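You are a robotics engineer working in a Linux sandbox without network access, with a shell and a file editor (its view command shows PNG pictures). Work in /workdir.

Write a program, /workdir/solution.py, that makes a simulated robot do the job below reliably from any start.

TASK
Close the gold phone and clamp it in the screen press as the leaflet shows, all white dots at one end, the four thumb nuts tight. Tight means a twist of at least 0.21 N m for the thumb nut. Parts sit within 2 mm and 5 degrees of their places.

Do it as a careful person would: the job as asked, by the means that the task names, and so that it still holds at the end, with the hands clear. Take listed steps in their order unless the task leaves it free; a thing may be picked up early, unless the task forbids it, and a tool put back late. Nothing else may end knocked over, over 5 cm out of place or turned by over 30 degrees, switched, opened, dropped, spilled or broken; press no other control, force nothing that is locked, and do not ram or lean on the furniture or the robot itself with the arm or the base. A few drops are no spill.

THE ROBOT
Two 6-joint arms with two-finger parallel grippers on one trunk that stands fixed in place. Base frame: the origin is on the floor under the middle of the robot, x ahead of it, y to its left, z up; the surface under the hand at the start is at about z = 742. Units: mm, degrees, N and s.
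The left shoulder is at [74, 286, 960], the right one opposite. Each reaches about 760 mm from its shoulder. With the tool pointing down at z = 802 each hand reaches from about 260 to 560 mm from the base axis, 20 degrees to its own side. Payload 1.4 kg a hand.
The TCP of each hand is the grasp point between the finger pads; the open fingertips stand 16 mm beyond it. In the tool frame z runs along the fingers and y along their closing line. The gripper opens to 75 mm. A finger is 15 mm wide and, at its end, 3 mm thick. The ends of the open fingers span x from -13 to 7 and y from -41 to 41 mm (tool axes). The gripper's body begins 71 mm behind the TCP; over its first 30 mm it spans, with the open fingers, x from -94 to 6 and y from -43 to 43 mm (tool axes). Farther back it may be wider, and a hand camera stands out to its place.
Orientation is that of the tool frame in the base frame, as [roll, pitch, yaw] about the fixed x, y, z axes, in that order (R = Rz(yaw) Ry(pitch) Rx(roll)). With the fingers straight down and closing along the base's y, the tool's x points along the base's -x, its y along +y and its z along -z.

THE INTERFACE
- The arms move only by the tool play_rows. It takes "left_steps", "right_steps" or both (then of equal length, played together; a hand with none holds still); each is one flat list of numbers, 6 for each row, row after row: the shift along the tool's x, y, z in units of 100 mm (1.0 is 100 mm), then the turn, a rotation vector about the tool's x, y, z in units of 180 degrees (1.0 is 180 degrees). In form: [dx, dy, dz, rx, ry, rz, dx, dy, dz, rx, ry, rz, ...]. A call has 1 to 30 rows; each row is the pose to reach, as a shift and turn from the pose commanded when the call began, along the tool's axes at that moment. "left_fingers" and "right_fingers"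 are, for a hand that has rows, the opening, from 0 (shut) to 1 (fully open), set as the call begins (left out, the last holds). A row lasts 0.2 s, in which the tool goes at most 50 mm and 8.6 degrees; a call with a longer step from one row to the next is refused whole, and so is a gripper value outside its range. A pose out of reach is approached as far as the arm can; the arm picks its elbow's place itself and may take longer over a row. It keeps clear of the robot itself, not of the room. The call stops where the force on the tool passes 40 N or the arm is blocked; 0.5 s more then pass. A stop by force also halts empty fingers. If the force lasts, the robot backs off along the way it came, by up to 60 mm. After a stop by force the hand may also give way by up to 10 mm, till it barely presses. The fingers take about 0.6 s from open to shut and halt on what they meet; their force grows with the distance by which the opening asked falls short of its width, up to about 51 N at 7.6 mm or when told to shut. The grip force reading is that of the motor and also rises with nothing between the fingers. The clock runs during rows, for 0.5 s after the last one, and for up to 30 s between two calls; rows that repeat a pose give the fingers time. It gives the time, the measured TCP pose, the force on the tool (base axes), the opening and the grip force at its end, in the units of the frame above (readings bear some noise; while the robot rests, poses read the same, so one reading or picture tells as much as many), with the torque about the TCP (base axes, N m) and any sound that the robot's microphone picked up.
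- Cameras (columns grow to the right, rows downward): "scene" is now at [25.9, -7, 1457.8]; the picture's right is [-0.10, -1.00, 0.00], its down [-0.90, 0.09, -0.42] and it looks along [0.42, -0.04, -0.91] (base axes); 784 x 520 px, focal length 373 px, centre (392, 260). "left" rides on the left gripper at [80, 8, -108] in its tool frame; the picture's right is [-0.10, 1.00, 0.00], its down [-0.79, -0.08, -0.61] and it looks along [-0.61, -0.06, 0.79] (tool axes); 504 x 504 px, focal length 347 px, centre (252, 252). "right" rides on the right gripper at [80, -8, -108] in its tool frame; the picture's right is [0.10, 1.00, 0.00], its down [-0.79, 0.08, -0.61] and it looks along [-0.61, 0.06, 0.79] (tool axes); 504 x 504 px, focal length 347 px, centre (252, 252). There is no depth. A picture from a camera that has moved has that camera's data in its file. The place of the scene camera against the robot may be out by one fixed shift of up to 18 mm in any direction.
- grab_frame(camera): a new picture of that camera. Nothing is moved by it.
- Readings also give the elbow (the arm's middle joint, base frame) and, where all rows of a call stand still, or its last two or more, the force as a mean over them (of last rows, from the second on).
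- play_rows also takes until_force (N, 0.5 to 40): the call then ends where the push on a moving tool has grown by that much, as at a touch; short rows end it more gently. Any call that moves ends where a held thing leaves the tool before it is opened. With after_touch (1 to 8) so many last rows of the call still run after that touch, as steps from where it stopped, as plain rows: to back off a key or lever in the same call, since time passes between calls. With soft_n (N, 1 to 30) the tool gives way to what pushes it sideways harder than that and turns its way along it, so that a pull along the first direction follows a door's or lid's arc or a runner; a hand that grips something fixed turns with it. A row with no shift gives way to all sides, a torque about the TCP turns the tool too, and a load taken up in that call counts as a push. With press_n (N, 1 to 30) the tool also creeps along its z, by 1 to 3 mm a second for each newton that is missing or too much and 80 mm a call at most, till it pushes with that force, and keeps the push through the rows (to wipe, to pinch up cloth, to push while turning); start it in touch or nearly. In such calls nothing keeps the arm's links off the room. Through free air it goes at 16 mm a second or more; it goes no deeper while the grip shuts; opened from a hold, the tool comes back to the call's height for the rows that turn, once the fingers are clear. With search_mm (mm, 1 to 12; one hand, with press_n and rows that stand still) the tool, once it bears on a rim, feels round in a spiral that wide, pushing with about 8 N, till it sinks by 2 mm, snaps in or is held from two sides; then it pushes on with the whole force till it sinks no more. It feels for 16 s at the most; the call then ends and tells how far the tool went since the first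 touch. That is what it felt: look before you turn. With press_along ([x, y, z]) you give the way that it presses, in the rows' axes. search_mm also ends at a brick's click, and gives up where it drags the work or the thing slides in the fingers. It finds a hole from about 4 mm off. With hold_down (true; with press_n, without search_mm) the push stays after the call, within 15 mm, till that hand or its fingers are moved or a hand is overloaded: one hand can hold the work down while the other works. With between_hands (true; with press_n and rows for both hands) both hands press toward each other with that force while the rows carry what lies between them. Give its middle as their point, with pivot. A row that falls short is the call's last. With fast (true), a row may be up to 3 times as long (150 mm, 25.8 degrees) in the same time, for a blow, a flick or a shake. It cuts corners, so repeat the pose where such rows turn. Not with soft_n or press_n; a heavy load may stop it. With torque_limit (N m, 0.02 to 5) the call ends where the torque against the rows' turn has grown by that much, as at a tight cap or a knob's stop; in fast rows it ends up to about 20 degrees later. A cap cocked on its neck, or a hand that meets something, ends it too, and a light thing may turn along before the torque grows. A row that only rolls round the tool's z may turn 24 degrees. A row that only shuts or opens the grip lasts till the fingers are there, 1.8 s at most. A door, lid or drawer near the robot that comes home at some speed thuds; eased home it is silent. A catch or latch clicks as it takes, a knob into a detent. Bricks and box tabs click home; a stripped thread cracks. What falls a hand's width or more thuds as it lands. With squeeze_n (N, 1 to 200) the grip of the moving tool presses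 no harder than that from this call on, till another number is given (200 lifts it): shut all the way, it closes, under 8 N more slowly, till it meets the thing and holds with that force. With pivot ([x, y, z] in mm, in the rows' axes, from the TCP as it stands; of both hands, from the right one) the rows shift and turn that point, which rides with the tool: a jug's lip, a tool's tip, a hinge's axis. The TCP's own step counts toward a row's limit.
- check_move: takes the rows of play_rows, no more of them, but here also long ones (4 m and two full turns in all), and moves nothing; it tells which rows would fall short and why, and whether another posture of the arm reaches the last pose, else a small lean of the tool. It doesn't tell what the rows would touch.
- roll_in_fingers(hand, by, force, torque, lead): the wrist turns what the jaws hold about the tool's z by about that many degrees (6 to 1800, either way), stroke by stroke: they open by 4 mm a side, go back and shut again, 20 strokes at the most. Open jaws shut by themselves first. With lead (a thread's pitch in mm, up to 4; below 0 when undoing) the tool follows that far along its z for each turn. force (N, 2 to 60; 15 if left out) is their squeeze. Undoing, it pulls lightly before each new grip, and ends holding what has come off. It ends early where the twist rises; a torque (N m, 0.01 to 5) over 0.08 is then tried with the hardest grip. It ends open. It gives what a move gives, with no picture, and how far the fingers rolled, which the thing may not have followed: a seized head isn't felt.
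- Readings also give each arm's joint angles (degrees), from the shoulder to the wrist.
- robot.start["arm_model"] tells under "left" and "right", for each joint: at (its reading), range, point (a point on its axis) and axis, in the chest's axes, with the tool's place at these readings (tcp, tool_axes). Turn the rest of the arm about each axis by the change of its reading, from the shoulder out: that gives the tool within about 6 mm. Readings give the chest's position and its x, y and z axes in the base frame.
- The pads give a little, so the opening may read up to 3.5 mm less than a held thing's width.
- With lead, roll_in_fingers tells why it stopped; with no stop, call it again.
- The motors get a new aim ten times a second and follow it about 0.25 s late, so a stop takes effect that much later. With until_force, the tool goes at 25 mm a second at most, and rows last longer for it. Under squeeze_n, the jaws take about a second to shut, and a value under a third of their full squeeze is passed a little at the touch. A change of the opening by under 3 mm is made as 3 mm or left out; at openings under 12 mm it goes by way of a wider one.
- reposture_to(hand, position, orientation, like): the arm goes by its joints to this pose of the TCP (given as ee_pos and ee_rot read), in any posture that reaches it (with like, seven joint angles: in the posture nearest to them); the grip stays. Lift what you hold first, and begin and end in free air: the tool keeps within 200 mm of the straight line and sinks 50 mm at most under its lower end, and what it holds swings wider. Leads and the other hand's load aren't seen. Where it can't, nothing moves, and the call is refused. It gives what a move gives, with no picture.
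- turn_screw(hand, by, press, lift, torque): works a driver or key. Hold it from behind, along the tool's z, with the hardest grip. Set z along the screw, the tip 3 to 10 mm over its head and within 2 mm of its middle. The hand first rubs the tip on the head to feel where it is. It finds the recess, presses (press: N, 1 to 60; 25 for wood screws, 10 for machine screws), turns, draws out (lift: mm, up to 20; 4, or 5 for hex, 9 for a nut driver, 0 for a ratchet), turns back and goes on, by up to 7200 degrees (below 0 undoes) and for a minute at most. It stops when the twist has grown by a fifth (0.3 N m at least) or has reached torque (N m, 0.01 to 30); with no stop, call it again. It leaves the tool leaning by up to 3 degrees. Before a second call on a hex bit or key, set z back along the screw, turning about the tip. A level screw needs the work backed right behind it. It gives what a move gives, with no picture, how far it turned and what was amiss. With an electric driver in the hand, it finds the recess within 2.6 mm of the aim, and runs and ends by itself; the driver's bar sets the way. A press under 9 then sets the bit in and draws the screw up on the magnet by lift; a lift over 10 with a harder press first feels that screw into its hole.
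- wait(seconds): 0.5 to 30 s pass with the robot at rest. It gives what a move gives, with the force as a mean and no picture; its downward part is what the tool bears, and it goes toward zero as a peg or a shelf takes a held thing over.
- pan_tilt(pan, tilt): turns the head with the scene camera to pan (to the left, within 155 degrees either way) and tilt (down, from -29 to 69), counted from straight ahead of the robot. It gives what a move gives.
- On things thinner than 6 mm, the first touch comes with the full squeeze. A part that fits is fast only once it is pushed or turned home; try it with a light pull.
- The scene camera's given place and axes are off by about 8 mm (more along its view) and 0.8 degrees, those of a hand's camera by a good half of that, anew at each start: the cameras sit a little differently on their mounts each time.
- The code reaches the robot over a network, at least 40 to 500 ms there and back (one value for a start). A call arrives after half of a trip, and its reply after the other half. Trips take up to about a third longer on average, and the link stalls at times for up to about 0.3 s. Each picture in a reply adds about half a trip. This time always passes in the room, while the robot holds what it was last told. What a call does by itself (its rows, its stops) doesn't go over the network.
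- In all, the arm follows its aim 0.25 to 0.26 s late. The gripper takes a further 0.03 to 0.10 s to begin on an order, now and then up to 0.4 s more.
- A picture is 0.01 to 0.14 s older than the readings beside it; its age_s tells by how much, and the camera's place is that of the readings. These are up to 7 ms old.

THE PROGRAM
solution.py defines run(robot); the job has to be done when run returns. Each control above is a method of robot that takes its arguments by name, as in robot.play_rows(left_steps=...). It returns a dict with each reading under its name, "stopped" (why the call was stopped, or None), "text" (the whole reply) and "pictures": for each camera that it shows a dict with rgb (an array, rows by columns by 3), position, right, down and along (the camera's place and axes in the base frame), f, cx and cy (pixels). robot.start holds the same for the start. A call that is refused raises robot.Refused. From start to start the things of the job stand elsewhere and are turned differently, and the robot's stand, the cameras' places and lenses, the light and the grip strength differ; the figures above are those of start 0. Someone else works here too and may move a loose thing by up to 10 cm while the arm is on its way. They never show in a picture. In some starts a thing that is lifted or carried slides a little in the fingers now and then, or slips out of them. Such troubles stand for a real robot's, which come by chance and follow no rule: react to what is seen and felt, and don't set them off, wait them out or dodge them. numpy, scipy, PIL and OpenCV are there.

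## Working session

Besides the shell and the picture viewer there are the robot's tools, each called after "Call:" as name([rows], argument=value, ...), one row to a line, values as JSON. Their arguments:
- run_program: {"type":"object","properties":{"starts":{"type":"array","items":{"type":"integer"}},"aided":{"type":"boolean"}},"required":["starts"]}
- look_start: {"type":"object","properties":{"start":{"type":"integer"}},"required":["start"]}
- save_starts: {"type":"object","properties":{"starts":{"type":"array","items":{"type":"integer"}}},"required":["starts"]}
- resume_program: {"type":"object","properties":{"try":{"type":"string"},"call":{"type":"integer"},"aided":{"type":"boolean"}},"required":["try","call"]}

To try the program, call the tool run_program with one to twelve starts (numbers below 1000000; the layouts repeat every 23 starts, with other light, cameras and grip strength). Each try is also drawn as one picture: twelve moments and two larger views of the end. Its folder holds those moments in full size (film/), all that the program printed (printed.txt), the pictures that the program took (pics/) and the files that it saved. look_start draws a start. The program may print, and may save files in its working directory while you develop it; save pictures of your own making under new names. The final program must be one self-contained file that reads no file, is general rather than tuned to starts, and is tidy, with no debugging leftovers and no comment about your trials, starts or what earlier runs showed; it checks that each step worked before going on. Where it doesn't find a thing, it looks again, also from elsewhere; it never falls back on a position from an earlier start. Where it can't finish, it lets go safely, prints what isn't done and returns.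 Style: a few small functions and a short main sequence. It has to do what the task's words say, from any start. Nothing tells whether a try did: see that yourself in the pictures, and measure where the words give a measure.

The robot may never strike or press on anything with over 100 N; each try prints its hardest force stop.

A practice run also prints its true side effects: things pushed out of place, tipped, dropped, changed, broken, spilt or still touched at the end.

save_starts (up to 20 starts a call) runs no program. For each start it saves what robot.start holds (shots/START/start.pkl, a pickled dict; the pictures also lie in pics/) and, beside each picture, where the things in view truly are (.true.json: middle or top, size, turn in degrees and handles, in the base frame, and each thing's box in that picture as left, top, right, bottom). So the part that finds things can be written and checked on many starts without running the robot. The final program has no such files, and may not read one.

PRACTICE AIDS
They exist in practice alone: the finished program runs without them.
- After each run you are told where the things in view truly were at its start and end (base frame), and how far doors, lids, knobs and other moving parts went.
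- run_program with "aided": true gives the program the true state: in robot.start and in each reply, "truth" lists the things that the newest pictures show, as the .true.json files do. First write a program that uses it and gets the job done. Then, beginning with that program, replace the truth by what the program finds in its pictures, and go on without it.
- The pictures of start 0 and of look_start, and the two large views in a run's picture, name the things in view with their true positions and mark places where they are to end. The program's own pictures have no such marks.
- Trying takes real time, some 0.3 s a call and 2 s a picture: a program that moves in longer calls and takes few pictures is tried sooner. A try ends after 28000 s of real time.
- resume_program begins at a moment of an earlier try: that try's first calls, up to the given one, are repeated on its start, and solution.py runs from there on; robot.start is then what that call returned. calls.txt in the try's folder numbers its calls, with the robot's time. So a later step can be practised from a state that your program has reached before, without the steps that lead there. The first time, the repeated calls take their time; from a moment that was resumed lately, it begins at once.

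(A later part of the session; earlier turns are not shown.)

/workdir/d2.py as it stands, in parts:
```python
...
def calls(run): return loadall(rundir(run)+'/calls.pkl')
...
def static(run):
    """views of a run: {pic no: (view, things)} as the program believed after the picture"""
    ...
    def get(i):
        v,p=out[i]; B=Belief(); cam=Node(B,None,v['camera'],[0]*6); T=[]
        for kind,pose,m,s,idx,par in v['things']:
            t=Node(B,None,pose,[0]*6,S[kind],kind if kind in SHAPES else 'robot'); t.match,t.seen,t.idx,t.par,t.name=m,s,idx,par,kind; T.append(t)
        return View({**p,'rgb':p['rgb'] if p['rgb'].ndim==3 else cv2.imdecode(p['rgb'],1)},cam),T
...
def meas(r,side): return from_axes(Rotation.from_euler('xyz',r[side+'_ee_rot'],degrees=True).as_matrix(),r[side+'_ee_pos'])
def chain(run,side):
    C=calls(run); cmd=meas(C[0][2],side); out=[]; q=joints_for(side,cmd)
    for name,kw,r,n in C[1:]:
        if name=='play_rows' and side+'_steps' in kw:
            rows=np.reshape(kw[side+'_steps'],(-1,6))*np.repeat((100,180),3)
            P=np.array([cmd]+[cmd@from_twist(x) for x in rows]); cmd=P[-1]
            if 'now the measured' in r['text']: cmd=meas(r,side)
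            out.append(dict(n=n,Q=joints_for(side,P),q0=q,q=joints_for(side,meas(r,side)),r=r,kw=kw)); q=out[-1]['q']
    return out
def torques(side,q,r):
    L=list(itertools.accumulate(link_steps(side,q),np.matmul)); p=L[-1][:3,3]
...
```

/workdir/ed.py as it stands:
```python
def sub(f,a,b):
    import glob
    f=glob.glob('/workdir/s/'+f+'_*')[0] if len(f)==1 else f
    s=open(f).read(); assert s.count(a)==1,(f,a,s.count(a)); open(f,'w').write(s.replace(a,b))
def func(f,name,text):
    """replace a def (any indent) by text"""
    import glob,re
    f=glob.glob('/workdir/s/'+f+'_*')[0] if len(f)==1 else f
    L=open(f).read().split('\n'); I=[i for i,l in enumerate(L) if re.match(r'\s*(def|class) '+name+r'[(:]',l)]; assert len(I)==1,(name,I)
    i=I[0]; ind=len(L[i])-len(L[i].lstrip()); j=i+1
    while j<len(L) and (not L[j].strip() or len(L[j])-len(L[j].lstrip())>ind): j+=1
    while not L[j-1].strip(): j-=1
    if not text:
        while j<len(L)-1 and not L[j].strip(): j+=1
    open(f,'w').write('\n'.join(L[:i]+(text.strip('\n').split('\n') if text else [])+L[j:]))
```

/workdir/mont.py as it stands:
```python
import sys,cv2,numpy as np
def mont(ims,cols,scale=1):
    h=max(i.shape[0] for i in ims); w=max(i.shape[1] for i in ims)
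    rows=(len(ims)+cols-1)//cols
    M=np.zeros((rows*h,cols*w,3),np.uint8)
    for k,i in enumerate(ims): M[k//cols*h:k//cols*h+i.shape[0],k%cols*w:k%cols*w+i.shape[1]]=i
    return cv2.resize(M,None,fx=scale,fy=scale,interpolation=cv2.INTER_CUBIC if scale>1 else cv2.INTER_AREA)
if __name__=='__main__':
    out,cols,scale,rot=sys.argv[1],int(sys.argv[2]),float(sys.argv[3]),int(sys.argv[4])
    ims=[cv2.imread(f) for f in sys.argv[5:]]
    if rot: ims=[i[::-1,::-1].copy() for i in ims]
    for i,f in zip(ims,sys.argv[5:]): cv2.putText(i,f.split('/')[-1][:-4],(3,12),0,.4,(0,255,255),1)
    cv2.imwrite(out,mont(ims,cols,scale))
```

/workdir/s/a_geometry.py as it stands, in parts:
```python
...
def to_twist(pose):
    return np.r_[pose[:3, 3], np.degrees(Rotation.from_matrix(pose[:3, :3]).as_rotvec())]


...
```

Call:
run_program(starts=[0,1,5,6,7,11], aided=true)

```text
start 0: the program ran to its end; ended at 2210 s after 1476 calls; force stops 0; side effects: press screen is still touched; picture: runs/023_start0/film.png
truly, at the start (base frame, mm): screen press base middle [466.0, 72.0, 770.0], turned -66.0 degrees; pressing pad middle [201.0, 60.0, 744.0], turned -45.0 degrees; open gold phone middle [592.0, -31.0, 745.0], turned 53.0 degrees; small logic board middle [487.0, -309.0, 744.0], turned -64.0 degrees; narrow silver battery middle [465.0, -212.0, 744.0], turned 163.0 degrees; small phone screen middle [647.0, -95.0, 751.0], turned 45.0 degrees; pressing pad middle [373.0, -59.0, 744.0], turned 108.0 degrees; press plate middle [332.0, 198.0, 756.0], turned 45.0 degrees; thumb nut middle [493.0, -138.0, 749.0], turned 6.0 degrees; thumb nut middle [538.0, -168.0, 749.0], turned 140.0 degrees; thumb nut middle [532.0, -271.0, 749.0], turned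 -129.0 degrees; thumb nut middle [307.0, 21.0, 749.0], turned 98.0 degrees; tablet main board middle [152.0, 258.0, 751.0], turned -45.0 degrees; tablet battery middle [255.0, 304.0, 745.0], turned -45.0 degrees; tablet battery middle [198.0, 361.0, 745.0], turned -45.0 degrees; press leaflet middle [591.0, 265.0, 873.0], turned -48.0 degrees
truly, at the end (base frame, mm): screen press base middle [466.0, 72.0, 770.0], turned -66.0 degrees; pressing pad middle [201.0, 60.0, 744.0], turned -45.0 degrees; open gold phone middle [466.0, 73.0, 766.0], turned -66.0 degrees; small logic board middle [447.0, 108.0, 766.0], turned -66.0 degrees; narrow silver battery middle [473.0, 55.0, 766.0], turned -66.0 degrees; small phone screen middle [395.0, -101.0, 751.0], turned 31.0 degrees; pressing pad middle [467.0, 72.0, 760.0], turned 114.0 degrees; press plate middle [332.0, 198.0, 756.0], turned 45.0 degrees; thumb nut middle [493.0, -138.0, 749.0], turned 6.0 degrees; thumb nut middle [538.0, -168.0, 749.0], turned 140.0 degrees; thumb nut middle [532.0, -271.0, 749.0], turned -129.0 degrees; thumb nut middle [307.0, 21.0, 749.0], turned 98.0 degrees; tablet battery middle [198.0, 361.0, 745.0], turned -45.0 degrees; tablet battery middle [255.0, 304.0, 745.0], turned -45.0 degrees; tablet main board middle [152.0, 258.0, 751.0], turned -45.0 degrees; open tablet middle [57.0, 467.0, 755.0], turned -45.0 degrees
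Stopped: the screen does not go down. Not done: screen, second pad, plate, a nut, a nut, a nut, a nut, tightening the nuts
The right hand is not clear: the screen does not go down.

start 1: the program ran to its end; ended at 1243 s after 722 calls; force stops 0; side effects: none; picture: runs/023_start1/film.png
truly, at the start (base frame, mm): screen press base middle [533.0, 276.0, 770.0], turned -10.0 degrees; pressing pad middle [270.0, 258.0, 744.0], turned -46.0 degrees; open gold phone middle [654.0, 180.0, 745.0], turned 45.0 degrees; small logic board middle [415.0, 37.0, 744.0], turned -52.0 degrees; narrow silver battery middle [476.0, 98.0, 744.0], turned 18.0 degrees; small phone screen middle [718.0, 117.0, 751.0], turned 45.0 degrees; pressing pad middle [388.0, 175.0, 744.0], turned -51.0 degrees; press plate middle [403.0, 410.0, 756.0], turned 45.0 degrees; thumb nut middle [527.0, 46.0, 749.0], turned 100.0 degrees; thumb nut middle [634.0, 54.0, 749.0], turned -8.0 degrees; thumb nut middle [574.0, -47.0, 749.0], turned -21.0 degrees; thumb nut middle [283.0, 338.0, 749.0], turned -47.0 degrees; shield can middle [194.0, 392.0, 744.0], turned -45.0 degrees; tablet main board middle [223.0, 470.0, 751.0], turned -45.0 degrees; tablet battery middle [325.0, 516.0, 745.0], turned -45.0 degrees; tablet battery middle [269.0, 573.0, 745.0], turned -45.0 degrees
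truly, at the end (base frame, mm): screen press base middle [533.0, 276.0, 770.0], turned -11.0 degrees; pressing pad middle [533.0, 276.0, 760.0], turned -11.0 degrees; press plate middle [533.0, 276.0, 791.0], turned -11.0 degrees; thumb nut middle [612.0, 307.0, 790.0], turned 68.0 degrees; thumb nut middle [596.0, 218.0, 790.0], turned 11.0 degrees; thumb nut middle [471.0, 333.0, 790.0], turned -38.0 degrees; thumb nut middle [454.0, 245.0, 791.0], turned -34.0 degrees; shield can middle [194.0, 392.0, 744.0], turned -45.0 degrees; tablet main board middle [223.0, 470.0, 751.0], turned -45.0 degrees; tablet battery middle [325.0, 516.0, 745.0], turned -45.0 degrees; tablet battery middle [269.0, 573.0, 745.0], turned -45.0 degrees; small camera middle [-7.0, 516.0, 745.0], turned -45.0 degrees; open tablet middle [127.0, 679.0, 755.0], turned -45.0 degrees

start 5: the program ran to its end; ended at 464 s after 273 calls; force stops 0; side effects: none; picture: runs/023_start5/film.png
truly, at the start (base frame, mm): screen press base middle [494.0, 186.0, 770.0], turned 136.0 degrees; pressing pad middle [247.0, 148.0, 744.0], turned -42.0 degrees; open gold phone middle [621.0, 77.0, 745.0], turned 38.0 degrees; small logic board middle [697.0, -43.0, 744.0], turned -95.0 degrees; narrow silver battery middle [398.0, -40.0, 744.0], turned 44.0 degrees; small phone screen middle [682.0, 11.0, 751.0], turned 45.0 degrees; pressing pad middle [389.0, 75.0, 744.0], turned -68.0 degrees; press plate middle [368.0, 304.0, 756.0], turned 45.0 degrees; thumb nut middle [484.0, -24.0, 749.0], turned 63.0 degrees; thumb nut middle [575.0, -59.0, 749.0], turned 115.0 degrees; thumb nut middle [451.0, -71.0, 749.0], turned 94.0 degrees; thumb nut middle [271.0,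 231.0, 749.0], turned -165.0 degrees; tablet battery middle [290.0, 410.0, 745.0], turned -45.0 degrees; tablet main board middle [187.0, 364.0, 751.0], turned -45.0 degrees; tablet battery middle [233.0, 467.0, 745.0], turned -45.0 degrees; press leaflet middle [691.0, 331.0, 873.0], turned -44.0 degrees
truly, at the end (base frame, mm): screen press base middle [494.0, 186.0, 770.0], turned 136.0 degrees; pressing pad middle [247.0, 148.0, 744.0], turned -42.0 degrees; open gold phone middle [494.0, 187.0, 766.0], turned 136.0 degrees; small logic board middle [699.0, -42.0, 744.0], turned -95.0 degrees; narrow silver battery middle [398.0, -40.0, 744.0], turned 44.0 degrees; small phone screen middle [682.0, 11.0, 751.0], turned 45.0 degrees; pressing pad middle [494.0, 186.0, 760.0], turned -44.0 degrees; press plate middle [368.0, 304.0, 756.0], turned 45.0 degrees; thumb nut middle [484.0, -24.0, 749.0], turned 63.0 degrees; thumb nut middle [575.0, -59.0, 749.0], turned 115.0 degrees; thumb nut middle [451.0, -71.0, 749.0], turned 94.0 degrees; thumb nut middle [271.0, 231.0, 749.0], turned -165.0 degrees; tablet main board middle [187.0, 364.0, 751.0], turned -45.0 degrees; tablet battery middle [233.0, 467.0, 745.0], turned -45.0 degrees; tablet battery middle [290.0, 410.0, 745.0], turned -45.0 degrees; open tablet middle [92.0, 573.0, 755.0], turned -45.0 degrees
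Stopped: the board is not where it was. Not done: board, battery, screen, second pad, plate, a nut, a nut, a nut, a nut, tightening the nuts

start 6: the program ran to its end; ended at 2012 s after 1157 calls; force stops 0; side effects: none; picture: runs/023_start6/film.png
truly, at the start (base frame, mm): screen press base middle [450.0, 239.0, 770.0], turned 56.0 degrees; pressing pad middle [230.0, 230.0, 744.0], turned -45.0 degrees; open gold phone middle [617.0, 145.0, 745.0], turned 39.0 degrees; small logic board middle [691.0, 13.0, 743.0], turned -119.0 degrees; narrow silver battery middle [518.0, 101.0, 744.0], turned -52.0 degrees; small phone screen middle [674.0, 86.0, 751.0], turned 43.0 degrees; pressing pad middle [339.0, 120.0, 744.0], turned -45.0 degrees; press plate middle [368.0, 375.0, 756.0], turned 45.0 degrees; thumb nut middle [450.0, 74.0, 749.0], turned 98.0 degrees; thumb nut middle [537.0, 5.0, 749.0], turned 69.0 degrees; thumb nut middle [504.0, -41.0, 749.0], turned -158.0 degrees; thumb nut middle [258.0, 299.0, 749.0], turned -87.0 degrees; tablet battery middle [290.0, 481.0, 745.0], turned -45.0 degrees; tablet main board middle [187.0, 435.0, 751.0], turned -45.0 degrees; tablet battery middle [233.0, 537.0, 745.0], turned -45.0 degrees; press leaflet middle [687.0, 376.0, 873.0], turned -44.0 degrees
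truly, at the end (base frame, mm): screen press base middle [450.0, 239.0, 770.0], turned 56.0 degrees; pressing pad middle [230.0, 230.0, 744.0], turned -45.0 degrees; open gold phone middle [450.0, 239.0, 766.0], turned 56.0 degrees; small logic board middle [431.0, 206.0, 766.0], turned 57.0 degrees; narrow silver battery middle [382.0, 162.0, 756.0], turned 35.0 degrees; small phone screen middle [674.0, 85.0, 751.0], turned 42.0 degrees; press plate middle [368.0, 375.0, 756.0], turned 45.0 degrees; thumb nut middle [450.0, 74.0, 749.0], turned 98.0 degrees; thumb nut middle [537.0, 5.0, 749.0], turned 69.0 degrees; thumb nut middle [504.0, -41.0, 749.0], turned -158.0 degrees; thumb nut middle [258.0, 299.0, 749.0], turned -87.0 degrees; tablet main board middle [187.0, 435.0, 751.0], turned -45.0 degrees; press leaflet middle [687.0, 376.0, 873.0], turned -44.0 degrees; tablet battery middle [233.0, 537.0, 745.0], turned -45.0 degrees
Stopped: the battery does not go down. Not done: battery, screen, second pad, plate, a nut, a nut, a nut, a nut, tightening the nuts
The left hand is not clear: the left arm was stopped: stopped in row 10 (left hand): the held thing left the tool; the commanded pose is now the measured one.

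start 7: the program ran to its end; ended at 2185 s after 1592 calls; force stops 0; side effects: none; picture: runs/023_start7/film.png
truly, at the start (base frame, mm): screen press base middle [425.0, 54.0, 770.0], turned -45.0 degrees; pressing pad middle [230.0, 88.0, 744.0], turned -45.0 degrees; open gold phone middle [624.0, 2.0, 745.0], turned 46.0 degrees; small logic board middle [510.0, -215.0, 744.0], turned -72.0 degrees; narrow silver battery middle [483.0, -124.0, 744.0], turned 11.0 degrees; small phone screen middle [678.0, -51.0, 751.0], turned 44.0 degrees; pressing pad middle [390.0, -86.0, 744.0], turned 150.0 degrees; press plate middle [365.0, 229.0, 756.0], turned 43.0 degrees; thumb nut middle [455.0, -170.0, 749.0], turned -93.0 degrees; thumb nut middle [533.0, -62.0, 749.0], turned 110.0 degrees; thumb nut middle [636.0, -181.0, 747.0], turned 84.0 degrees; thumb nut middle [271.0, 150.0, 749.0], turned -117.0 degrees; tablet main board middle [187.0, 293.0, 751.0], turned -45.0 degrees; tablet battery middle [290.0, 339.0, 745.0], turned -45.0 degrees; tablet battery middle [233.0, 396.0, 745.0], turned -45.0 degrees
truly, at the end (base frame, mm): screen press base middle [438.0, 57.0, 770.0], turned -55.0 degrees; press plate middle [438.0, 57.0, 791.0], turned 125.0 degrees; thumb nut middle [359.0, 90.0, 790.0], turned 89.0 degrees; thumb nut middle [516.0, 25.0, 790.0], turned 95.0 degrees; thumb nut middle [443.0, -28.0, 791.0], turned 132.0 degrees; thumb nut middle [433.0, 142.0, 790.0], turned 129.0 degrees; tablet battery middle [233.0, 396.0, 745.0], turned -45.0 degrees; tablet main board middle [187.0, 293.0, 751.0], turned -45.0 degrees; tablet battery middle [290.0, 339.0, 745.0], turned -45.0 degrees; open tablet middle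 [92.0, 502.0, 755.0], turned -45.0 degrees; tablet leaflet middle [254.0, 664.0, 873.0], turned -45.0 degrees
Stopped: the nuts keep coming loose. Not done: tightening the nuts

start 11: the program ran to its end; ended at 1957 s after 1133 calls; force stops 0; side effects: none; picture: runs/023_start11/film.png
truly, at the start (base frame, mm): screen press base middle [494.0, 177.0, 770.0], turned -46.0 degrees; pressing pad middle [229.0, 161.0, 744.0], turned -41.0 degrees; open gold phone middle [619.0, 70.0, 745.0], turned 49.0 degrees; small logic board middle [537.0, -143.0, 744.0], turned 17.0 degrees; narrow silver battery middle [444.0, -35.0, 744.0], turned -38.0 degrees; small phone screen middle [674.0, 12.0, 751.0], turned 44.0 degrees; pressing pad middle [352.0, 44.0, 744.0], turned -115.0 degrees; press plate middle [368.0, 307.0, 756.0], turned 45.0 degrees; thumb nut middle [530.0, -2.0, 749.0], turned 47.0 degrees; thumb nut middle [496.0, -99.0, 749.0], turned -145.0 degrees; thumb nut middle [599.0, -62.0, 749.0], turned 158.0 degrees; thumb nut middle [309.0, 186.0, 749.0], turned -26.0 degrees; tablet main board middle [187.0, 364.0, 751.0], turned -45.0 degrees; tablet battery middle [290.0, 410.0, 745.0], turned -45.0 degrees; tablet battery middle [233.0, 467.0, 745.0], turned -45.0 degrees
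truly, at the end (base frame, mm): screen press base middle [494.0, 177.0, 770.0], turned -46.0 degrees; press plate middle [493.0, 177.0, 791.0], turned 134.0 degrees; thumb nut middle [411.0, 197.0, 790.0], turned 55.0 degrees; thumb nut middle [475.0, 260.0, 790.0], turned -128.0 degrees; thumb nut middle [512.0, 94.0, 791.0], turned -127.0 degrees; thumb nut middle [576.0, 158.0, 791.0], turned 145.0 degrees; tablet main board middle [187.0, 364.0, 751.0], turned -45.0 degrees; tablet battery middle [233.0, 467.0, 745.0], turned -45.0 degrees; tablet battery middle [290.0, 410.0, 745.0], turned -45.0 degrees; open tablet middle [92.0, 573.0, 755.0], turned -45.0 degrees; tablet leaflet middle [254.0, 734.0, 873.0], turned -45.0 degrees
Stopped: a nut does not get tight. Not done: tightening the nuts
```

```bash
cd /workdir
cat > lg.sh <<'E'
#!/bin/bash
# lg.sh run [from to] : short log
grep -v "steer\|route\| pic \|twist\|stroke \| gap \|pick miss\|  grip\|find " /workdir/runs/$1/log.txt | sed 's/np.float64(\([0-9.]\{1,4\}\)[0-9e-]*)/\1/g; s/  */ /g' | awk -v a=${2:-0} -v b=${3:-99999} '{n=substr($1,2)+0; if(n>=a&&n<=b)print}' | cut -c1-${W:-150}
E
chmod +x lg.sh; ./lg.sh 023_start0 0 420
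```

```text
[30 69s] MARK calibrated
[30 69s] plan pad left direct off -2 az 180 lean 8 0.01 0.04 0.05 [-50. 59. 53. 61. 3. 16.] [-31. 54. 57. 61. 5. 30.]
[43 90s] held [ 0.29 0.04 0.32 0.08 0.38 -0.23] 1.00
[57 112s] misfit pad [0.04 0.31 0.07 0.04 0.18 0.11] 0.91
[60 116s] misfit pad [ 0.13 0.29 0.1 -0. -0. 0.12] 0.94
[60 116s] MARK pad
[60 116s] plan phone right via off -22 az 180 lean 24 0.53 0.04 2.37 [ 25. 69. 33. 53. -11. -23.] [ 44. 28. 113. 11. -1. 2.]
[76 148s] held [-0.38 -0.17 -0.11 -0.4 0.24 -0. ] 0.92
[86 166s] misfit phone [ 0.97 0.2 1.12 0.3 -0.16 0.22] 0.94
[88 170s] plan phone left direct off -2 az 180 lean 8 0.01 0.04 0.06 [-47. 49. 70. 60. -8. -98.] [-30. 54. 57. 62. 5. 30.]
[98 190s] held [ 0.33 -0.04 0.58 -0.13 0.19 -0.14] 0.91
[100 199s] STOPPED stopped in row 23 (left hand): the held thing left the tool; the commanded pose is now the measured one
[100 199s] TROUBLE the left arm was stopped: stopped in row 23 (left hand): the held thing left the tool; the commanded pose is now the measured one
[100 199s] MARK trouble
[107 211s] plan phone left direct off -2 az 180 lean 8 0.02 0.04 0.05 [-30. 55. 55. 63. 6. 31.] [-31. 54. 57. 62. 5. 30.]
[116 230s] held [ 0.72 0.16 2.18 1.3 0.1 -0.45] 0.91
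[128 247s] misfit phone [-0.19 -0.17 1.57 0.69 0.17 0.03] 0.91
[138 260s] misfit phone [ 0.06 0.2 1.57 0.64 -0.07 0.09] 0.90
[147 272s] misfit phone [0.2 0.56 1.57 0.47 0.14 0.07] 0.92
[158 287s] misfit phone [-0.14 -0.16 1.67 0.18 0.09 0.1 ] 0.92
[161 292s] misfit phone [-0.5 -0.25 1.16 0.04 0.03 0.04] 0.94
[161 292s] MARK phone
[161 292s] plan board right via off -10 az 180 lean 40 1.01 0.03 3.26 [10. 39. 95. 29. 37. 71.] [ 48. 22. 135. -20. 2. 5.]
[174 318s] second look [0.40] [0.43]
[174 318s] held [ 0.02 -0.22 0.01 -0.81 -0.24 -0.06] 0.41
[179 329s] second look [0.55, 0.81] [0.62, 0.83]
[184 336s] misfit board [ 0.43 0.79 0.63 -0.09 -0.87 -0.07] 0.66
[186 340s] plan board left direct off -0 az 180 lean 0 0.01 0.03 0.04 [-48. 46. 78. 55. -0. -98.] [-30. 53. 58. 68. 0. 31.]
[196 359s] held [-0.05 0.02 0.22 -0.11 0.35 -0.01] 0.94
[205 375s] misfit board [ 0.19 0.08 -0.97 -0.28 -0.34 -0.13] 0.92
[208 380s] misfit board [ 0.26 0.11 -1.05 -0.13 -0.63 -0.1 ] 0.95
[208 380s] MARK board
[208 380s] plan battery right via off 0 az -0 lean 0 0.01 0.08 1.62 [10. 50. 70. 56. -0. 29.] [ 47. 45. 80. 52. -1. -85.]
[225 412s] held [ 0.39 -0.08 -0.43 -0.24 -0.63 -0.01] 0.96
[241 439s] misfit battery [-0.29 0.55 0.71 0.87 -1.45 0.2 ] 0.93
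[243 443s] plan battery left direct off -9 az 180 lean 8 0.01 0.08 0.10 [-45. 54. 62. 56. -0. -6.] [-31. 56. 52. 65. 5. 30.]
[254 464s] held [ 1.22 0.13 0.2 0.02 0.62 -0.8 ] 0.73
[259 473s] swinging [-0.44 -2.99 -0.3 0.01 0. -0.13]
[265 480s] misfit battery [ 0.38 -0.19 -0.23 -0.53 -0.24 0.08] 0.71
[268 485s] misfit battery [ 0.27 -0.19 -0.01 -0.25 -0.26 0.06] 0.77
[268 485s] MARK battery
[268 485s] plan screen right via off -24 az 180 lean 32 0.71 0.04 2.75 [ 16. 68. 37. 44. -16. -22.] [ 44. 25. 122. -3. -1. 2.]
[288 523s] second look [0.58] [0.83]
[288 523s] held [ 5.57 -0.33 3.16 -0.39 -1.82 -0.7 ] 0.83
[310 557s] misfit screen [-1.13 1.08 7.14 -0.27 0.13 -0.05] 0.72
[336 594s] misfit screen [-0.72 0.75 7.51 -0.24 -0.17 -0.15] 0.78
[362 630s] misfit screen [-0.4 1.14 7.56 -0.3 -0.31 -0.02] 0.75
[388 667s] misfit screen [-0.38 1.02 7.7 -0.32 -0.29 -0.11] 0.76
[388 667s] TROUBLE the screen does not go down
[388 667s] MARK trouble
[419 712s] misfit screen [ 0.69 1.74 7.49 0.05 -0.47 0.07] 0.73
```

```bash
cd /workdir && awk '{n=substr($1,2)+0; if(n>=268&&n<=288)print}' runs/023_start0/log.txt | sed 's/  */ /g' | cut -c1-170; python3 - <<'E'
from d2 import *
g=static('023_start0')
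for i in g.keys[:62]:
    v=g.raw[i][0]
    for kind,pose,m,s,idx,par in v['things']:
        if kind=='screen' and s>5: print(i,v['call'],to_twist(pose).round(1),round(m,2),round(s))
E
```

```text
[268 485s] pic 66 mat:0.95/6 robot:0.71/34 robot:0.91/40 base:0.98/118 phone:0.90/263 batte:0.77/166 board:0.89/161
[268 485s] misfit battery [ 0.27 -0.19 -0.01 -0.25 -0.26 0.06] 0.77
[268 485s] MARK battery
[268 485s] plan screen right via off -24 az 180 lean 32 0.71 0.04 2.75 [ 16. 68. 37. 44. -16. -22.] [ 44. 25. 122. -3. -1. 2.]
[268 485s] route 15.00 0.00 -9.77 [-9.77 66.31]
[270 493s] route 10.00 1.90 14.05 [82.66 14.05]
[272 498s] pic 67 mat:0.60/9 robot:0.79/55 robot:0.96/54 scree:0.81/34
[272 498s] route 6.00 1.90 9.33 [18.75 9.33]
[274 501s] pic 68 mat:0.33/8 robot:0.76/51 robot:0.92/54 base:0.94/9 scree:0.76/91
[275 504s] steer [ 4.68 -1.84 1.45 0.14 -0.32 -0.33]
[276 506s] steer [ 3.14 -0.61 4.6 0.05 0.01 -0.12]
[277 507s] steer [ 2.54 -0.05 6.2 -0.04 0.47 -0.05]
[278 509s] steer [ 1.92 -0.84 6.15 -0.12 0.67 -0.09]
[279 510s] steer [ 1.98 -0.37 5.87 -0.14 0.8 -0.14]
[280 512s] steer [ 2.95 -0.55 5.68 -0.13 0.8 -0.14]
[281 513s] steer [ 2.86 -0.76 2.99 -0.28 1.21 -0.02]
[282 514s] steer [ 2.97 -0.07 3.56 -0.22 1.13 -0.02]
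[283 516s] steer [ 2.46 0.11 3.18 -0.28 1.21 0.08]
[284 517s] steer [ 1.04 -1.22 3.88 -0.55 2.06 -0.02]
[285 519s] steer [ 1.41 -0.54 4.1 -0.62 2.13 -0.02]
[286 520s] pick miss [ 1.56 -0.35 4.75 -0.65 2.39 -0. ]
[287 523s] grip screen 57.70 57.10
[288 523s] pic 69 mat:0.00/6 robot:0.96/36 robot:0.88/41 scree:0.59/71 nut:0.69/14
[288 523s] pic 69 mat:0.95/6 robot:0.96/36 robot:0.91/38 scree:0.83/71 nut:0.82/14
[288 523s] second look [np.float64(0.5873162936768649)] [np.float64(0.8315244239763595)]
[288 523s] held [ 5.57 -0.33 3.16 -0.39 -1.82 -0.7 ] 0.83
1 5 [657.6 -73.6 749.1  -0.6   0.2  45. ] 0.92 43
2 8 [657.7 -74.  749.1  -0.8  -0.1  45. ] 0.1 14
3 11 [657.2 -73.6 749.8   1.7   0.4  45.2] 0.85 37
5 17 [657.1 -74.1 749.6   1.4   0.1  45.3] 0.83 56
7 24 [657.1 -73.7 749.6   1.6   0.2  45.5] 0.95 25
9 30 [657.1 -73.8 749.6   1.7   0.2  45.5] 0.93 65
10 33 [657.  -73.7 749.5   1.7   0.1  45.5] 0.75 25
17 64 [657.3 -73.8 749.5   1.7   0.1  45.7] 0.97 27
18 66 [657.4 -73.4 749.3   1.3   0.2  45.4] 0.71 76
19 76 [657.4 -73.4 749.3   1.3   0.2  45.3] 0.67 50
23 92 [657.7 -74.  749.3   1.3   0.2  45.4] 0.75 19
26 107 [657.1 -74.  749.3   1.3   0.2  45.4] 0.92 41
27 110 [657.  -74.2 749.4   1.3   0.2  45.3] 0.86 54
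43 177 [657.  -74.2 749.4   1.3   0.2  45.4] 0.76 8
46 190 [657.4 -74.6 749.4   1.3   0.2  45.7] 0.61 6
53 212 [656.8 -74.6 749.4   1.2   0.3  45.3] 0.91 60
54 214 [656.8 -74.5 749.4   1.2   0.3  45.3] 0.35 8
59 247 [656.6 -74.7 749.4   1.2   0.3  45.3] 0.78 9
```

```bash
cd /workdir && cat > jj.py <<'E'
from d2 import *
run,side,a,b=sys.argv[1],sys.argv[2],int(sys.argv[3]),int(sys.argv[4])
for c in chain(run,side):
    if a<=c['n']<=b:
        r=c['r']; print(c['n'],len(c['Q'])-1,'q',c['q'],'lag',c['Q'][-1]-c['q'],'F',r[side+'_wrist_force'],r[side+'_gripper_width'])
E
python3 jj.py 023_start0 right 271 288; python3 jj.py 023_start0 right 65 75
```

```text
271 18 q [ 16.06  57.36  38.95  42.33 -15.58 -21.79] lag [-0.41  1.52 -2.73  1.79 -0.33 -0.26] F [-9.9, -2.3, -1.2] 71.2
273 9 q [ 15.96  65.63  33.66  48.98 -16.18 -22.42] lag [-0.36  1.61 -2.6   1.61  0.05 -0.05] F [-6.9, -0.6, 0.1] 71.2
275 6 q [ 16.04  67.31  37.15  43.87 -15.79 -22.38] lag [-0.4   1.53 -1.45  0.2   0.25  0.09] F [2.9, 1.6, 0.9] 71.2
276 3 q [ 15.89  67.52  37.6   42.86 -15.74 -22.33] lag [-0.48  0.1  -0.63 -0.04  0.14  0.03] F [1.0, 0.8, -0.2] 71.2
277 3 q [ 15.83  67.2   38.75  41.56 -15.7  -22.33] lag [-0.54 -0.57 -1.33  0.58  0.1   0.04] F [1.8, 0.4, -0.9] 71.2
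278 3 q [ 15.88  67.22  38.78  41.29 -15.71 -22.31] lag [-0.14 -0.92 -0.21 -0.35  0.59  0.02] F [4.3, 1.7, 1.3] 71.1
279 3 q [ 15.84  66.99  39.22  40.98 -15.73 -22.4 ] lag [-0.23 -1.01 -0.62  0.1   0.21  0.11] F [6.2, 2.2, -0.6] 71.2
280 3 q [ 15.89  66.67  39.82  40.7  -15.71 -22.36] lag [-0.13 -1.04 -0.77  0.39  0.6   0.07] F [5.5, 2.3, -1.4] 71.2
281 3 q [ 15.91  66.18  40.95  39.58 -15.66 -22.21] lag [-0.3  -0.84 -1.31  0.43  0.14 -0.08] F [5.2, 1.2, -0.7] 71.2
282 3 q [ 15.85  66.25  40.91  39.66 -15.65 -22.29] lag [-0.37 -0.37 -1.65  0.13  0.13 -0.  ] F [-1.8, -0.3, -0.6] 71.2
283 3 q [ 15.82  66.23  40.9   39.58 -15.66 -22.21] lag [-0.4  -0.28 -1.79  0.21  0.14 -0.08] F [-0.6, -0.3, -0.9] 71.2
284 3 q [ 15.9   65.87  42.1   37.84 -15.67 -22.22] lag [-0.17 -0.47 -1.38  1.06  0.55 -0.07] F [5.4, 1.8, -0.3] 71.2
285 3 q [ 15.83  65.63  42.67  37.43 -15.75 -22.26] lag [-0.21 -0.7  -0.75  1.66  0.26 -0.03] F [4.0, 1.9, -0.9] 71.2
286 3 q [ 15.83  65.3   43.42  36.77 -15.7  -22.26] lag [-0.29 -0.66 -0.93  0.87  0.13 -0.03] F [2.5, 1.8, -0.4] 71.2
287 1 q [ 15.81  65.05  43.74  36.86 -15.8  -22.24] lag [-0.27 -0.41 -1.25  0.79  0.23 -0.05] F [-0.9, -0.1, -0.1] 57.1
65 9 q [ 25.03  68.43  26.66  59.27 -11.41 -23.34] lag [-0.09 -0.14  0.63 -0.14  0.13  0.02] F [2.3, 0.4, 0.9] 71.0
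67 7 q [ 25.08  69.77  30.42  54.16 -11.39 -23.29] lag [-0.18  0.89  0.71 -0.64  0.22 -0.09] F [0.5, -0.2, 1.8] 71.0
68 3 q [ 25.07  70.06  30.69  53.98 -11.24 -23.2 ] lag [-0.32  0.89 -0.09 -0.03  0.04 -0.18] F [-8.9, -4.4, 1.3] 71.0
69 3 q [ 24.89  70.44  29.98  54.03 -11.34 -23.31] lag [-0.25 -1.03  0.62 -0.07  0.14 -0.05] F [0.7, 1.1, -1.8] 71.0
70 3 q [ 24.9   69.94  30.18  54.9  -11.37 -23.32] lag [-0.1  -0.63 -0.02 -0.02  0.17 -0.03] F [-0.9, 0.0, -0.2] 71.0
71 3 q [ 24.96  70.19  30.52  53.91 -11.24 -23.28] lag [-0.14  0.73 -0.36  0.07  0.04 -0.07] F [-9.2, -3.1, 0.4] 71.0
72 3 q [ 24.98  70.3   30.49  53.73 -11.27 -23.25] lag [-0.1   0.75 -0.15  0.24  0.07 -0.11] F [2.2, 2.2, 2.8] 71.0
73 3 q [ 24.85  70.3   30.41  54.08 -11.38 -23.32] lag [ 0.04  0.81 -0.07  0.22  0.62 -0.03] F [0.0, 0.3, 0.2] 71.0
74 3 q [ 25.08  70.44  30.28  54.19 -11.38 -23.23] lag [-0.19  0.72  0.07  0.1  -0.48 -0.12] F [-9.4, -3.5, 1.7] 71.0
75 1 q [ 24.95  70.4   30.24  54.2  -11.47 -23.34] lag [-0.05  0.76  0.1   0.09 -0.38 -0.02] F [-1.6, -1.5, 1.6] 57.1
```

```bash
cd /workdir && python3 - <<'E'
import sys; sys.path.insert(0,'/workdir')
from ed import *
sub('/workdir/d2.py',"q=out[-1]['q']\n","q=out[-1]['q']\n        elif 'now the measured' in r.get('text',''): cmd=meas(r,side)\n")
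E
python3 jj.py 023_start0 right 271 288 | cut -c1-130; python3 - <<'E'
from d2 import *
C=calls('023_start0'); print(C[100][2]['text'][:900])
E
for s in 1 5 6 7 11; do echo $s; grep -c STOPPED runs/023_start$s/log.txt; grep "TROUBLE\|TEXT" runs/023_start$s/log.txt | cut -c1-130 | head -24; done
```

```text
271 18 q [ 16.06  57.36  38.95  42.33 -15.58 -21.79] lag [-0.16  1.25 -1.37  1.11 -0.48 -0.14] F [-9.9, -2.3, -1.2] 71.2
273 9 q [ 15.96  65.63  33.66  48.98 -16.18 -22.42] lag [-0.09  1.25 -1.    0.79 -0.1   0.05] F [-6.9, -0.6, 0.1] 71.2
275 6 q [ 16.04  67.31  37.15  43.87 -15.79 -22.38] lag [-0.12  1.28 -0.04 -0.54  0.1   0.2 ] F [2.9, 1.6, 0.9] 71.2
276 3 q [ 15.89  67.52  37.6   42.86 -15.74 -22.33] lag [-0.2  -0.13  0.74 -0.76 -0.01  0.15] F [1.0, 0.8, -0.2] 71.2
277 3 q [ 15.83  67.2   38.75  41.56 -15.7  -22.33] lag [-0.27 -0.79  0.02 -0.13 -0.05  0.16] F [1.8, 0.4, -0.9] 71.2
278 3 q [ 15.88  67.22  38.78  41.29 -15.71 -22.31] lag [ 0.14 -1.12  1.1  -1.04  0.44  0.14] F [4.3, 1.7, 1.3] 71.1
279 3 q [ 15.84  66.99  39.22  40.98 -15.73 -22.4 ] lag [ 0.04 -1.22  0.69 -0.59  0.06  0.23] F [6.2, 2.2, -0.6] 71.2
280 3 q [ 15.89  66.67  39.82  40.7  -15.71 -22.36] lag [ 0.14 -1.24  0.52 -0.3   0.45  0.19] F [5.5, 2.3, -1.4] 71.2
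281 3 q [ 15.91  66.18  40.95  39.58 -15.66 -22.21] lag [-0.03 -1.03 -0.03 -0.24 -0.01  0.05] F [5.2, 1.2, -0.7] 71.2
282 3 q [ 15.85  66.25  40.91  39.66 -15.65 -22.29] lag [-0.09 -0.56 -0.36 -0.55 -0.01  0.12] F [-1.8, -0.3, -0.6] 71.2
283 3 q [ 15.82  66.23  40.9   39.58 -15.66 -22.21] lag [-0.13 -0.48 -0.49 -0.47 -0.01  0.04] F [-0.6, -0.3, -0.9] 71.2
284 3 q [ 15.9   65.87  42.1   37.84 -15.67 -22.22] lag [ 0.11 -0.64 -0.13  0.4   0.4   0.06] F [5.4, 1.8, -0.3] 71.2
285 3 q [ 15.83  65.63  42.67  37.43 -15.75 -22.26] lag [ 0.07 -0.85  0.47  1.02  0.12  0.09] F [4.0, 1.9, -0.9] 71.2
286 3 q [ 15.83  65.3   43.42  36.77 -15.7  -22.26] lag [-0.01 -0.8   0.27  0.23 -0.01  0.1 ] F [2.5, 1.8, -0.4] 71.2
287 1 q [ 15.81  65.05  43.74  36.86 -15.8  -22.24] lag [ 0.01 -0.55 -0.05  0.15  0.09  0.08] F [-0.9, -0.1, -0.1] 57.1
time_s: 198.7
left_ee_pos: [460.0, 72.6, 817.1]
left_ee_rot: [-179.9, 7.9, 119.3]
left_wrist_force: [1.7, -0.4, -0.1]
left_torque: [-0.02, 0.01, 0.02]
left_gripper_width: 39.8
left_finger_force: 0.1
left_joint angles: [30.9, 51.1, 0.0, 67.4, 54.7, 86.0, -29.6]
left_elbow: [253.9, 184.0, 1126.1]
right_ee_pos: [170.2, -235.3, 1000.5]
right_ee_rot: [179.7, 11.4, -149.8]
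right_wrist_force: [-0.7, 0.4, -1.0]
right_torque: [0.04, -0.01, 0.0]
right_gripper_width: 63.1
right_finger_force: 0.0
right_joint angles: [30.0, -32.3, 0.0, 122.0, 79.0, 89.7, -0.1]
right_elbow: [-45.0, -360.9, 1182.9]
left joints allow a turn about the tool's z of: [90.0, -150.0]
chest position: [0.0, -0.1, 960.0]
chest axes: [[1.0, 0.0, 0.0], [0.0, 1.0, 0.0], [0.0, 0.0, 1.0]]
head pan, tilt: [10.1, 55.1]
stopped in row 23 (left hand): the held thing left the tool; the commanded pose is now the measured one
1
10
[367 615s] TROUBLE the nut is not where it was
[429 740s] TROUBLE the nut is not where it was
[439 760s] TROUBLE the nut is not where it was
5
0
[35 67s] TROUBLE the pad is not where it was
[170 261s] TROUBLE the board is not where it was
[182 285s] TROUBLE the board is not where it was
[194 309s] TROUBLE the board is not where it was
[206 333s] TROUBLE the board is not where it was
[218 357s] TROUBLE the board is not where it was
[230 380s] TROUBLE the board is not where it was
[242 404s] TROUBLE the board is not where it was
[254 428s] TROUBLE the board is not where it was
[266 452s] TROUBLE the board is not where it was
6
3
[83 176s] TROUBLE the left arm was stopped: stopped in row 4 (left hand): the held thing left the tool; the commanded pose is now 
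[213 449s] TROUBLE the left arm was stopped: stopped in row 3 (left hand): the held thing left the tool; the commanded pose is now
[353 688s] TROUBLE the battery does not go down
[444 835s] TROUBLE the battery does not go down
[520 964s] TROUBLE the battery does not go down
[606 1104s] TROUBLE the battery does not go down
[679 1224s] TROUBLE the battery does not go down
[772 1378s] TROUBLE the battery does not go down
[877 1551s] TROUBLE the battery does not go down
[978 1715s] TROUBLE the battery does not go down
[1052 1837s] TROUBLE the battery does not go down
[1151 2000s] TROUBLE the battery does not go down
7
49
[115 189s] TROUBLE the board is not where it was
[245 358s] TROUBLE the screen does not go down
[303 426s] TROUBLE the screen does not go down
11
4
[43 84s] TROUBLE the left arm was stopped: stopped in row 12 (left hand): the held thing left the tool; the commanded pose is now 
[425 591s] TROUBLE the screen does not go down
[428 598s] TROUBLE the left arm was stopped: stopped in row 10 (left hand): the held thing left the tool; the commanded pose is no
[591 824s] TROUBLE the left arm was stopped: stopped in row 5 (left hand): the held thing left the tool; the commanded pose is now
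[636 892s] TROUBLE a nut was not gripped
[647 914s] TROUBLE a nut was not gripped
[899 1326s] TROUBLE the nut does not go down
[1011 1581s] TROUBLE a nut does not get tight
[1056 1711s] TROUBLE a nut does not get tight
[1090 1828s] TROUBLE a nut does not get tight
[1126 1946s] TROUBLE a nut does not get tight
```

```bash
cd /workdir
cat > fl.sh <<'E'
#!/bin/bash
sed 's/np.float64(\([0-9.]\{1,4\}\)[0-9e-]*)/\1/g; s/  */ /g' /workdir/runs/$1/log.txt | awk -v a=${2:-0} -v b=${3:-99999} '{n=substr($1,2)+0; if(n>=a&&n<=b)print}' | cut -c1-${W:-160}
E
chmod +x fl.sh; ./fl.sh 023_start5 30 36 | grep -v "route\|steer"; ./lg.sh 023_start5 130 166 | grep push;  ./fl.sh 023_start5 160 183 | grep -v "route\|steer"
```

```text
[30 60s] pic 9 mat:0.78/10 robot:0.86/45 robot:0.83/43 base:0.98/300 pad:1.00/157 scree:0.88/66 phone:0.92/162 batte:0.90/143 nut:0.97/20 nut:0.98/48 nut:1.00/5
[30 60s] MARK calibrated
[30 60s] plan pad left direct off -0 az 180 lean 0 0.01 0.04 0.05 [-39. 48. 74. 56. 0. 32.] [-18. 58. 52. 68. 0. 29.]
[33 64s] pic 10 mat:1.00/6 robot:0.85/40 robot:0.82/50 base:0.96/102 pad:1.00/146 pad:1.00/48 scree:0.81/43 phone:1.00/102 batte:0.98/150 nut:1.00/62 nut:0.97/7
[35 67s] pic 11 robot:0.27/39 robot:0.82/42 base:0.89/62 pad:0.00/141 pad:0.97/32 batte:1.00/64
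[35 67s] pic 11 robot:0.63/43 robot:0.82/42 base:0.60/60 pad:0.00/124 pad:0.97/32 batte:1.00/64
[35 67s] second look [0.0, 0.88] [0.0, 0.59]
[35 67s] find pad [427.48 81.27 742. ] -66.64 1.00 120.44 0.80
[35 67s] find pad [427.09 81.78 742.01] -66.64 0.99 120.45 0.90
[35 67s] TROUBLE the pad is not where it was
[35 67s] MARK trouble
[148 218s] push board left 41.37 37.87 [ 25.03 -18.42 -1.99] [19.76 28.89 -0. ] -103.40 55.00 [-32. 80. 30. 13. 9. 58.] -0.12
[148 218s] push board right 40.02 37.87 [ 25.03 -18.42 -1.99] [19.76 28.89 -0. ] -103.40 55.00 [ 25. 69. 54. 4. 3. -47.] 0.00
[165 249s] MARK pushed
[165 249s] push board left 34.89 33.11 [-24.03 19.63 -2.6 ] [-31.12 -45.35 -0. ] -110.71 62.00 [-30. 81. 34. 1. -2. 51.] -0.10
[165 249s] push board right 36.47 33.11 [-24.03 19.63 -2.6 ] [-31.12 -45.35 -0. ] -110.71 62.00 [ 28. 82. 32. 6. 5. -46.] -0.75
[165 249s] pic 38 mat:0.93/20 base:0.95/128 plate:1.00/95 pad:0.97/14 pad:1.00/46 scree:0.89/33 phone:0.93/134 batte:0.98/73 nut:1.00/30 nut:1.00/30 nut:1.00/35
[165 249s] find board [690.9 -32.41 742. ] -94.92 0.82 41.06 0.27
[165 249s] find board [689.22 -32.41 742. ] -78.92 0.69 47.15 0.21
[165 249s] find board [690.9 -52.59 742. ] 89.08 0.33 59.80 0.21
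[165 249s] find board [687.32 -32.11 746.7 ] -94.92 0.82 50.85 0.37
[165 249s] find board [685.65 -32.11 746.8 ] -78.92 0.75 46.26 0.31
[165 249s] find board [692.69 -52.8 741.02] 89.08 0.32 57.55 0.31
[165 249s] pic 38 mat:0.93/20 base:0.95/128 plate:1.00/95 pad:0.97/14 pad:1.00/46 scree:0.89/33 phone:0.93/134 batte:0.98/73 nut:1.00/30 nut:1.00/30 nut:1.00/35
[165 249s] MARK pushed
[165 249s] push board left 34.89 33.11 [-24.03 19.63 -2.6 ] [-31.12 -45.35 -0. ] -110.71 62.00 [-30. 81. 34. 1. -2. 51.] -0.10
[165 249s] push board right 36.47 33.11 [-24.03 19.63 -2.6 ] [-31.12 -45.35 -0. ] -110.71 62.00 [ 28. 82. 32. 6. 5. -46.] -0.75
[168 258s] pic 39 robot:0.00/18 robot:0.00/20 scree:0.00/14 board:0.15/130
[168 258s] pic 39 robot:0.00/18 robot:0.00/20 scree:0.94/13 board:0.58/119
[168 258s] second look [0.14] [0.58]
[168 258s] find board [688.53 -28.4 746.66] -91.34 0.80 126.88 0.40
[168 258s] find board [687.16 -25.72 747.79] -91.34 0.17 116.23 0.50
[170 261s] pic 40 robot:0.00/18 robot:0.00/20 scree:0.00/79
[170 261s] TROUBLE the board is not where it was
[170 261s] MARK trouble
[177 273s] pic 41 mat:0.83/20 base:0.95/128 plate:1.00/95 pad:0.97/14 pad:1.00/46 scree:0.89/33 phone:0.93/134 batte:0.97/73 nut:1.00/30 nut:1.00/30 nut:1.00/35
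[177 273s] find board [692.56 -32.3 742. ] -94.12 0.82 41.51 0.26
[177 273s] find board [692.56 -52.48 742. ] 89.88 0.33 59.77 0.22
[177 273s] find board [689.19 -32.3 742. ] -78.12 0.70 47.11 0.21
[177 273s] find board [688.96 -32. 746.58] -94.12 0.82 51.72 0.36
[177 273s] find board [694.36 -52.68 741.02] 89.88 0.33 57.29 0.32
[177 273s] find board [685.62 -32. 746.83] -78.12 0.76 46.09 0.31
[177 273s] pic 41 mat:0.83/20 base:0.95/128 plate:1.00/95 pad:0.97/14 pad:1.00/46 scree:0.89/33 phone:0.93/134 batte:0.97/73 nut:1.00/30 nut:1.00/30 nut:1.00/35
[177 273s] push board left 35.03 33.14 [-23.89 19.66 -3.48] [-31.07 -45.38 -0. ] -110.65 62.00 [-30. 82. 31. 2. -2. 51.] -0.10
[177 273s] push board right 36.54 33.14 [-23.89 19.66 -3.48] [-31.07 -45.38 -0. ] -110.65 62.00 [ 28. 82. 32. 6. 5. -46.] -0.74
[180 281s] pic 42 robot:0.00/18 robot:0.00/20 scree:0.00/12 board:0.13/131
[180 281s] pic 42 robot:0.00/18 robot:0.00/20 scree:0.99/12 board:0.62/132
[180 281s] second look [0.13] [0.61]
[180 281s] find board [689.22 -29.18 746.58] -95.82 0.84 130.38 0.45
[180 281s] find board [687.85 -26.47 747.61] -95.82 0.17 125.87 0.55
[182 285s] pic 43 robot:0.00/18 robot:0.00/20 scree:0.00/83
[182 285s] TROUBLE the board is not where it was
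[182 285s] MARK trouble
```

```bash
cd /workdir && ./lg.sh 023_start6 70 400 | grep -v swinging | head -70
```

```text
[71 153s] misfit phone [-1.42 -0.4 0.64 0.11 -0.19 0.03] 0.90
[73 158s] plan phone left direct off -0 az 180 lean 0 0.01 0.03 0.04 [-31. 40. 91. 51. -2. 0.] [ -4. 44. 77. 61. -2. -59.]
[82 172s] held [-0.71 -0.11 0.72 -0.43 -0.16 0.08] 0.92
[83 176s] STOPPED stopped in row 4 (left hand): the held thing left the tool; the commanded pose is now the measured one
[83 176s] TROUBLE the left arm was stopped: stopped in row 4 (left hand): the held thing left the tool; the commanded pose is now the measured one
[83 176s] MARK trouble
[90 188s] plan phone left direct off -0 az 180 lean 0 0.01 0.03 0.04 [-31. 40. 91. 51. -2. 1.] [ -4. 44. 77. 61. -2. -59.]
[99 208s] held [-0.3 -0.05 1.11 -0.14 -0.2 0.03] 0.93
[113 234s] misfit phone [ 0.38 0.14 0.2 0.26 -0.01 -0.1 ] 0.89
[116 239s] misfit phone [ 0.45 0.2 0.17 -0.01 0.06 -0.07] 0.94
[116 239s] MARK phone
[116 239s] push board left 34.62 33.14 [-24.9 6.18 -2.54] [-47.41 -27.87 -0. ] -72.34 55.00 [-22. 79. 32. 17. 14. 62.] -0.25
[116 239s] push board right 35.53 34.51 [25.05 6.06 -0.65] [-0.27 35. -0. ] -145.78 55.00 [ 33. 72. 47. 1. 18. -40.] 0.00
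[137 285s] MARK pushed
[137 285s] push board left 28.54 26.92 [-25. 18.55 0.14] [-54.56 -6.97 -0. ] -158.97 55.00 [-25. 82. 27. 19. 13. 61.] -0.52
[137 285s] push board right 30.41 26.92 [-25. 18.55 0.14] [-54.56 -6.97 -0. ] -158.97 55.00 [ 34. 82. 26. 12. 19. -39.] -0.82
[142 299s] second look [0.60] [0.59]
[153 324s] MARK pushed
[153 324s] push board left 26.94 26.47 [-26.55 12.69 0.84] [-49.32 -24.35 -0. ] 148.28 55.00 [-25. 73. 45. 10. 13. 61.] -0.28
[153 324s] push board right 27.60 26.26 [-16.17 27.8 5.23] [-45.74 30.54 -0. ] -153.94 48.00 [ 33. 72. 39. 15. 16. -38.] -0.52
[156 333s] second look [0.59] [0.76]
[158 337s] second look [0.41] [0.49]
[172 367s] MARK pushed
[172 367s] plan board right via off 10 az -0 lean 40 0.84 0.03 3.10 [32. 67. 43. 24. 14. 14.] [ 55. 39. 101. -7. 7. 5.]
[188 399s] held [-3.29 -0.15 0.31 -0.87 1.01 -0.73] 0.80
[196 414s] second look [0.58, 0.88] [0.58, 0.88]
[199 419s] misfit board [-0.6 -0.36 0.59 -0.18 -0.18 -0.13] 0.77
[201 424s] plan board left direct off 0 az -0 lean 0 0.01 0.03 0.04 [-29. 44. 83. 55. -2. -73.] [-21. 36. 92. 54. -1. 104.]
[212 447s] held [ 0.22 -0.02 -0.32 -0.01 -0.11 0.05] 0.87
[213 449s] STOPPED stopped in row 3 (left hand): the held thing left the tool; the commanded pose is now the measured one
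[213 449s] TROUBLE the left arm was stopped: stopped in row 3 (left hand): the held thing left the tool; the commanded pose is now the measured one
[213 449s] MARK trouble
[220 462s] plan board left direct off 0 az -0 lean 0 0.01 0.03 0.04 [-29. 44. 83. 54. -2. -73.] [-21. 36. 91. 55. -1. 104.]
[229 481s] held [ 0.49 -0.04 0.57 -0.01 0.76 0.27] 0.84
[232 491s] second look [0.57, 0.92] [0.56, 0.92]
[241 505s] misfit board [ 0.26 1.24 1.1 0.14 0.63 -0.15] 0.82
[244 509s] second look [0.63, 0.94] [0.63, 0.94]
[253 524s] misfit board [ 0.26 -2.13 0.93 -0.9 0.67 0.21] 0.81
[263 539s] misfit board [ 0.16 -2.16 0.97 -1. 0.73 -0.04] 0.78
[276 559s] misfit board [-0.57 0.04 -1.04 0.27 0.9 0.16] 0.83
[279 563s] misfit board [-0.49 0.18 -1.03 0.05 1.03 0.22] 0.96
[279 563s] MARK board
[279 563s] plan battery left direct off -9 az 180 lean 8 0.09 0.03 0.25 [-24. 66. 39. 70. 2. 29.] [ -6. 42. 80. 56. -8. -60.]
[288 581s] held [-0.67 0.1 1.2 0.13 -0.15 -0.13] 0.72
[291 590s] second look [0.60, 0.94] [0.69, 0.95]
[299 603s] misfit battery [ 1.28 -0.28 0.47 -0.1 -2.54 0.17] 0.67
[317 632s] misfit battery [ 2.28 -1.58 1.78 -0.65 -2.59 0.2 ] 0.83
[335 660s] misfit battery [ 0.53 -0.47 1.33 -0.12 -2.16 0.11] 0.74
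[353 688s] misfit battery [ 1.83 -1.56 1.7 -0.73 -1.8 0.16] 0.76
[353 688s] TROUBLE the battery does not go down
[353 688s] MARK trouble
[364 708s] second look [0.64] [0.73]
[364 708s] misfit battery [ 1.41 -0.05 1.34 -0.13 -2.37 0.01] 0.74
[372 719s] misfit battery [ 0.53 0.41 1.47 -0.25 -2.15 0.29] 0.75
[380 731s] misfit battery [ 0.52 -0.57 2. -0.9 -1.73 0.04] 0.74
[387 741s] misfit battery [ 1.13 -1.01 1.86 -0.63 -2.03 0.18] 0.73
[389 746s] plan battery left direct off -0 az 180 lean 0 0.01 0.03 0.04 [-27. 38. 95. 49. -1. -71.] [ -2. 46. 73. 63. -1. -57.]
[398 762s] held [ 0.09 -0.08 0.71 0.07 0.75 0.15] 0.70
```

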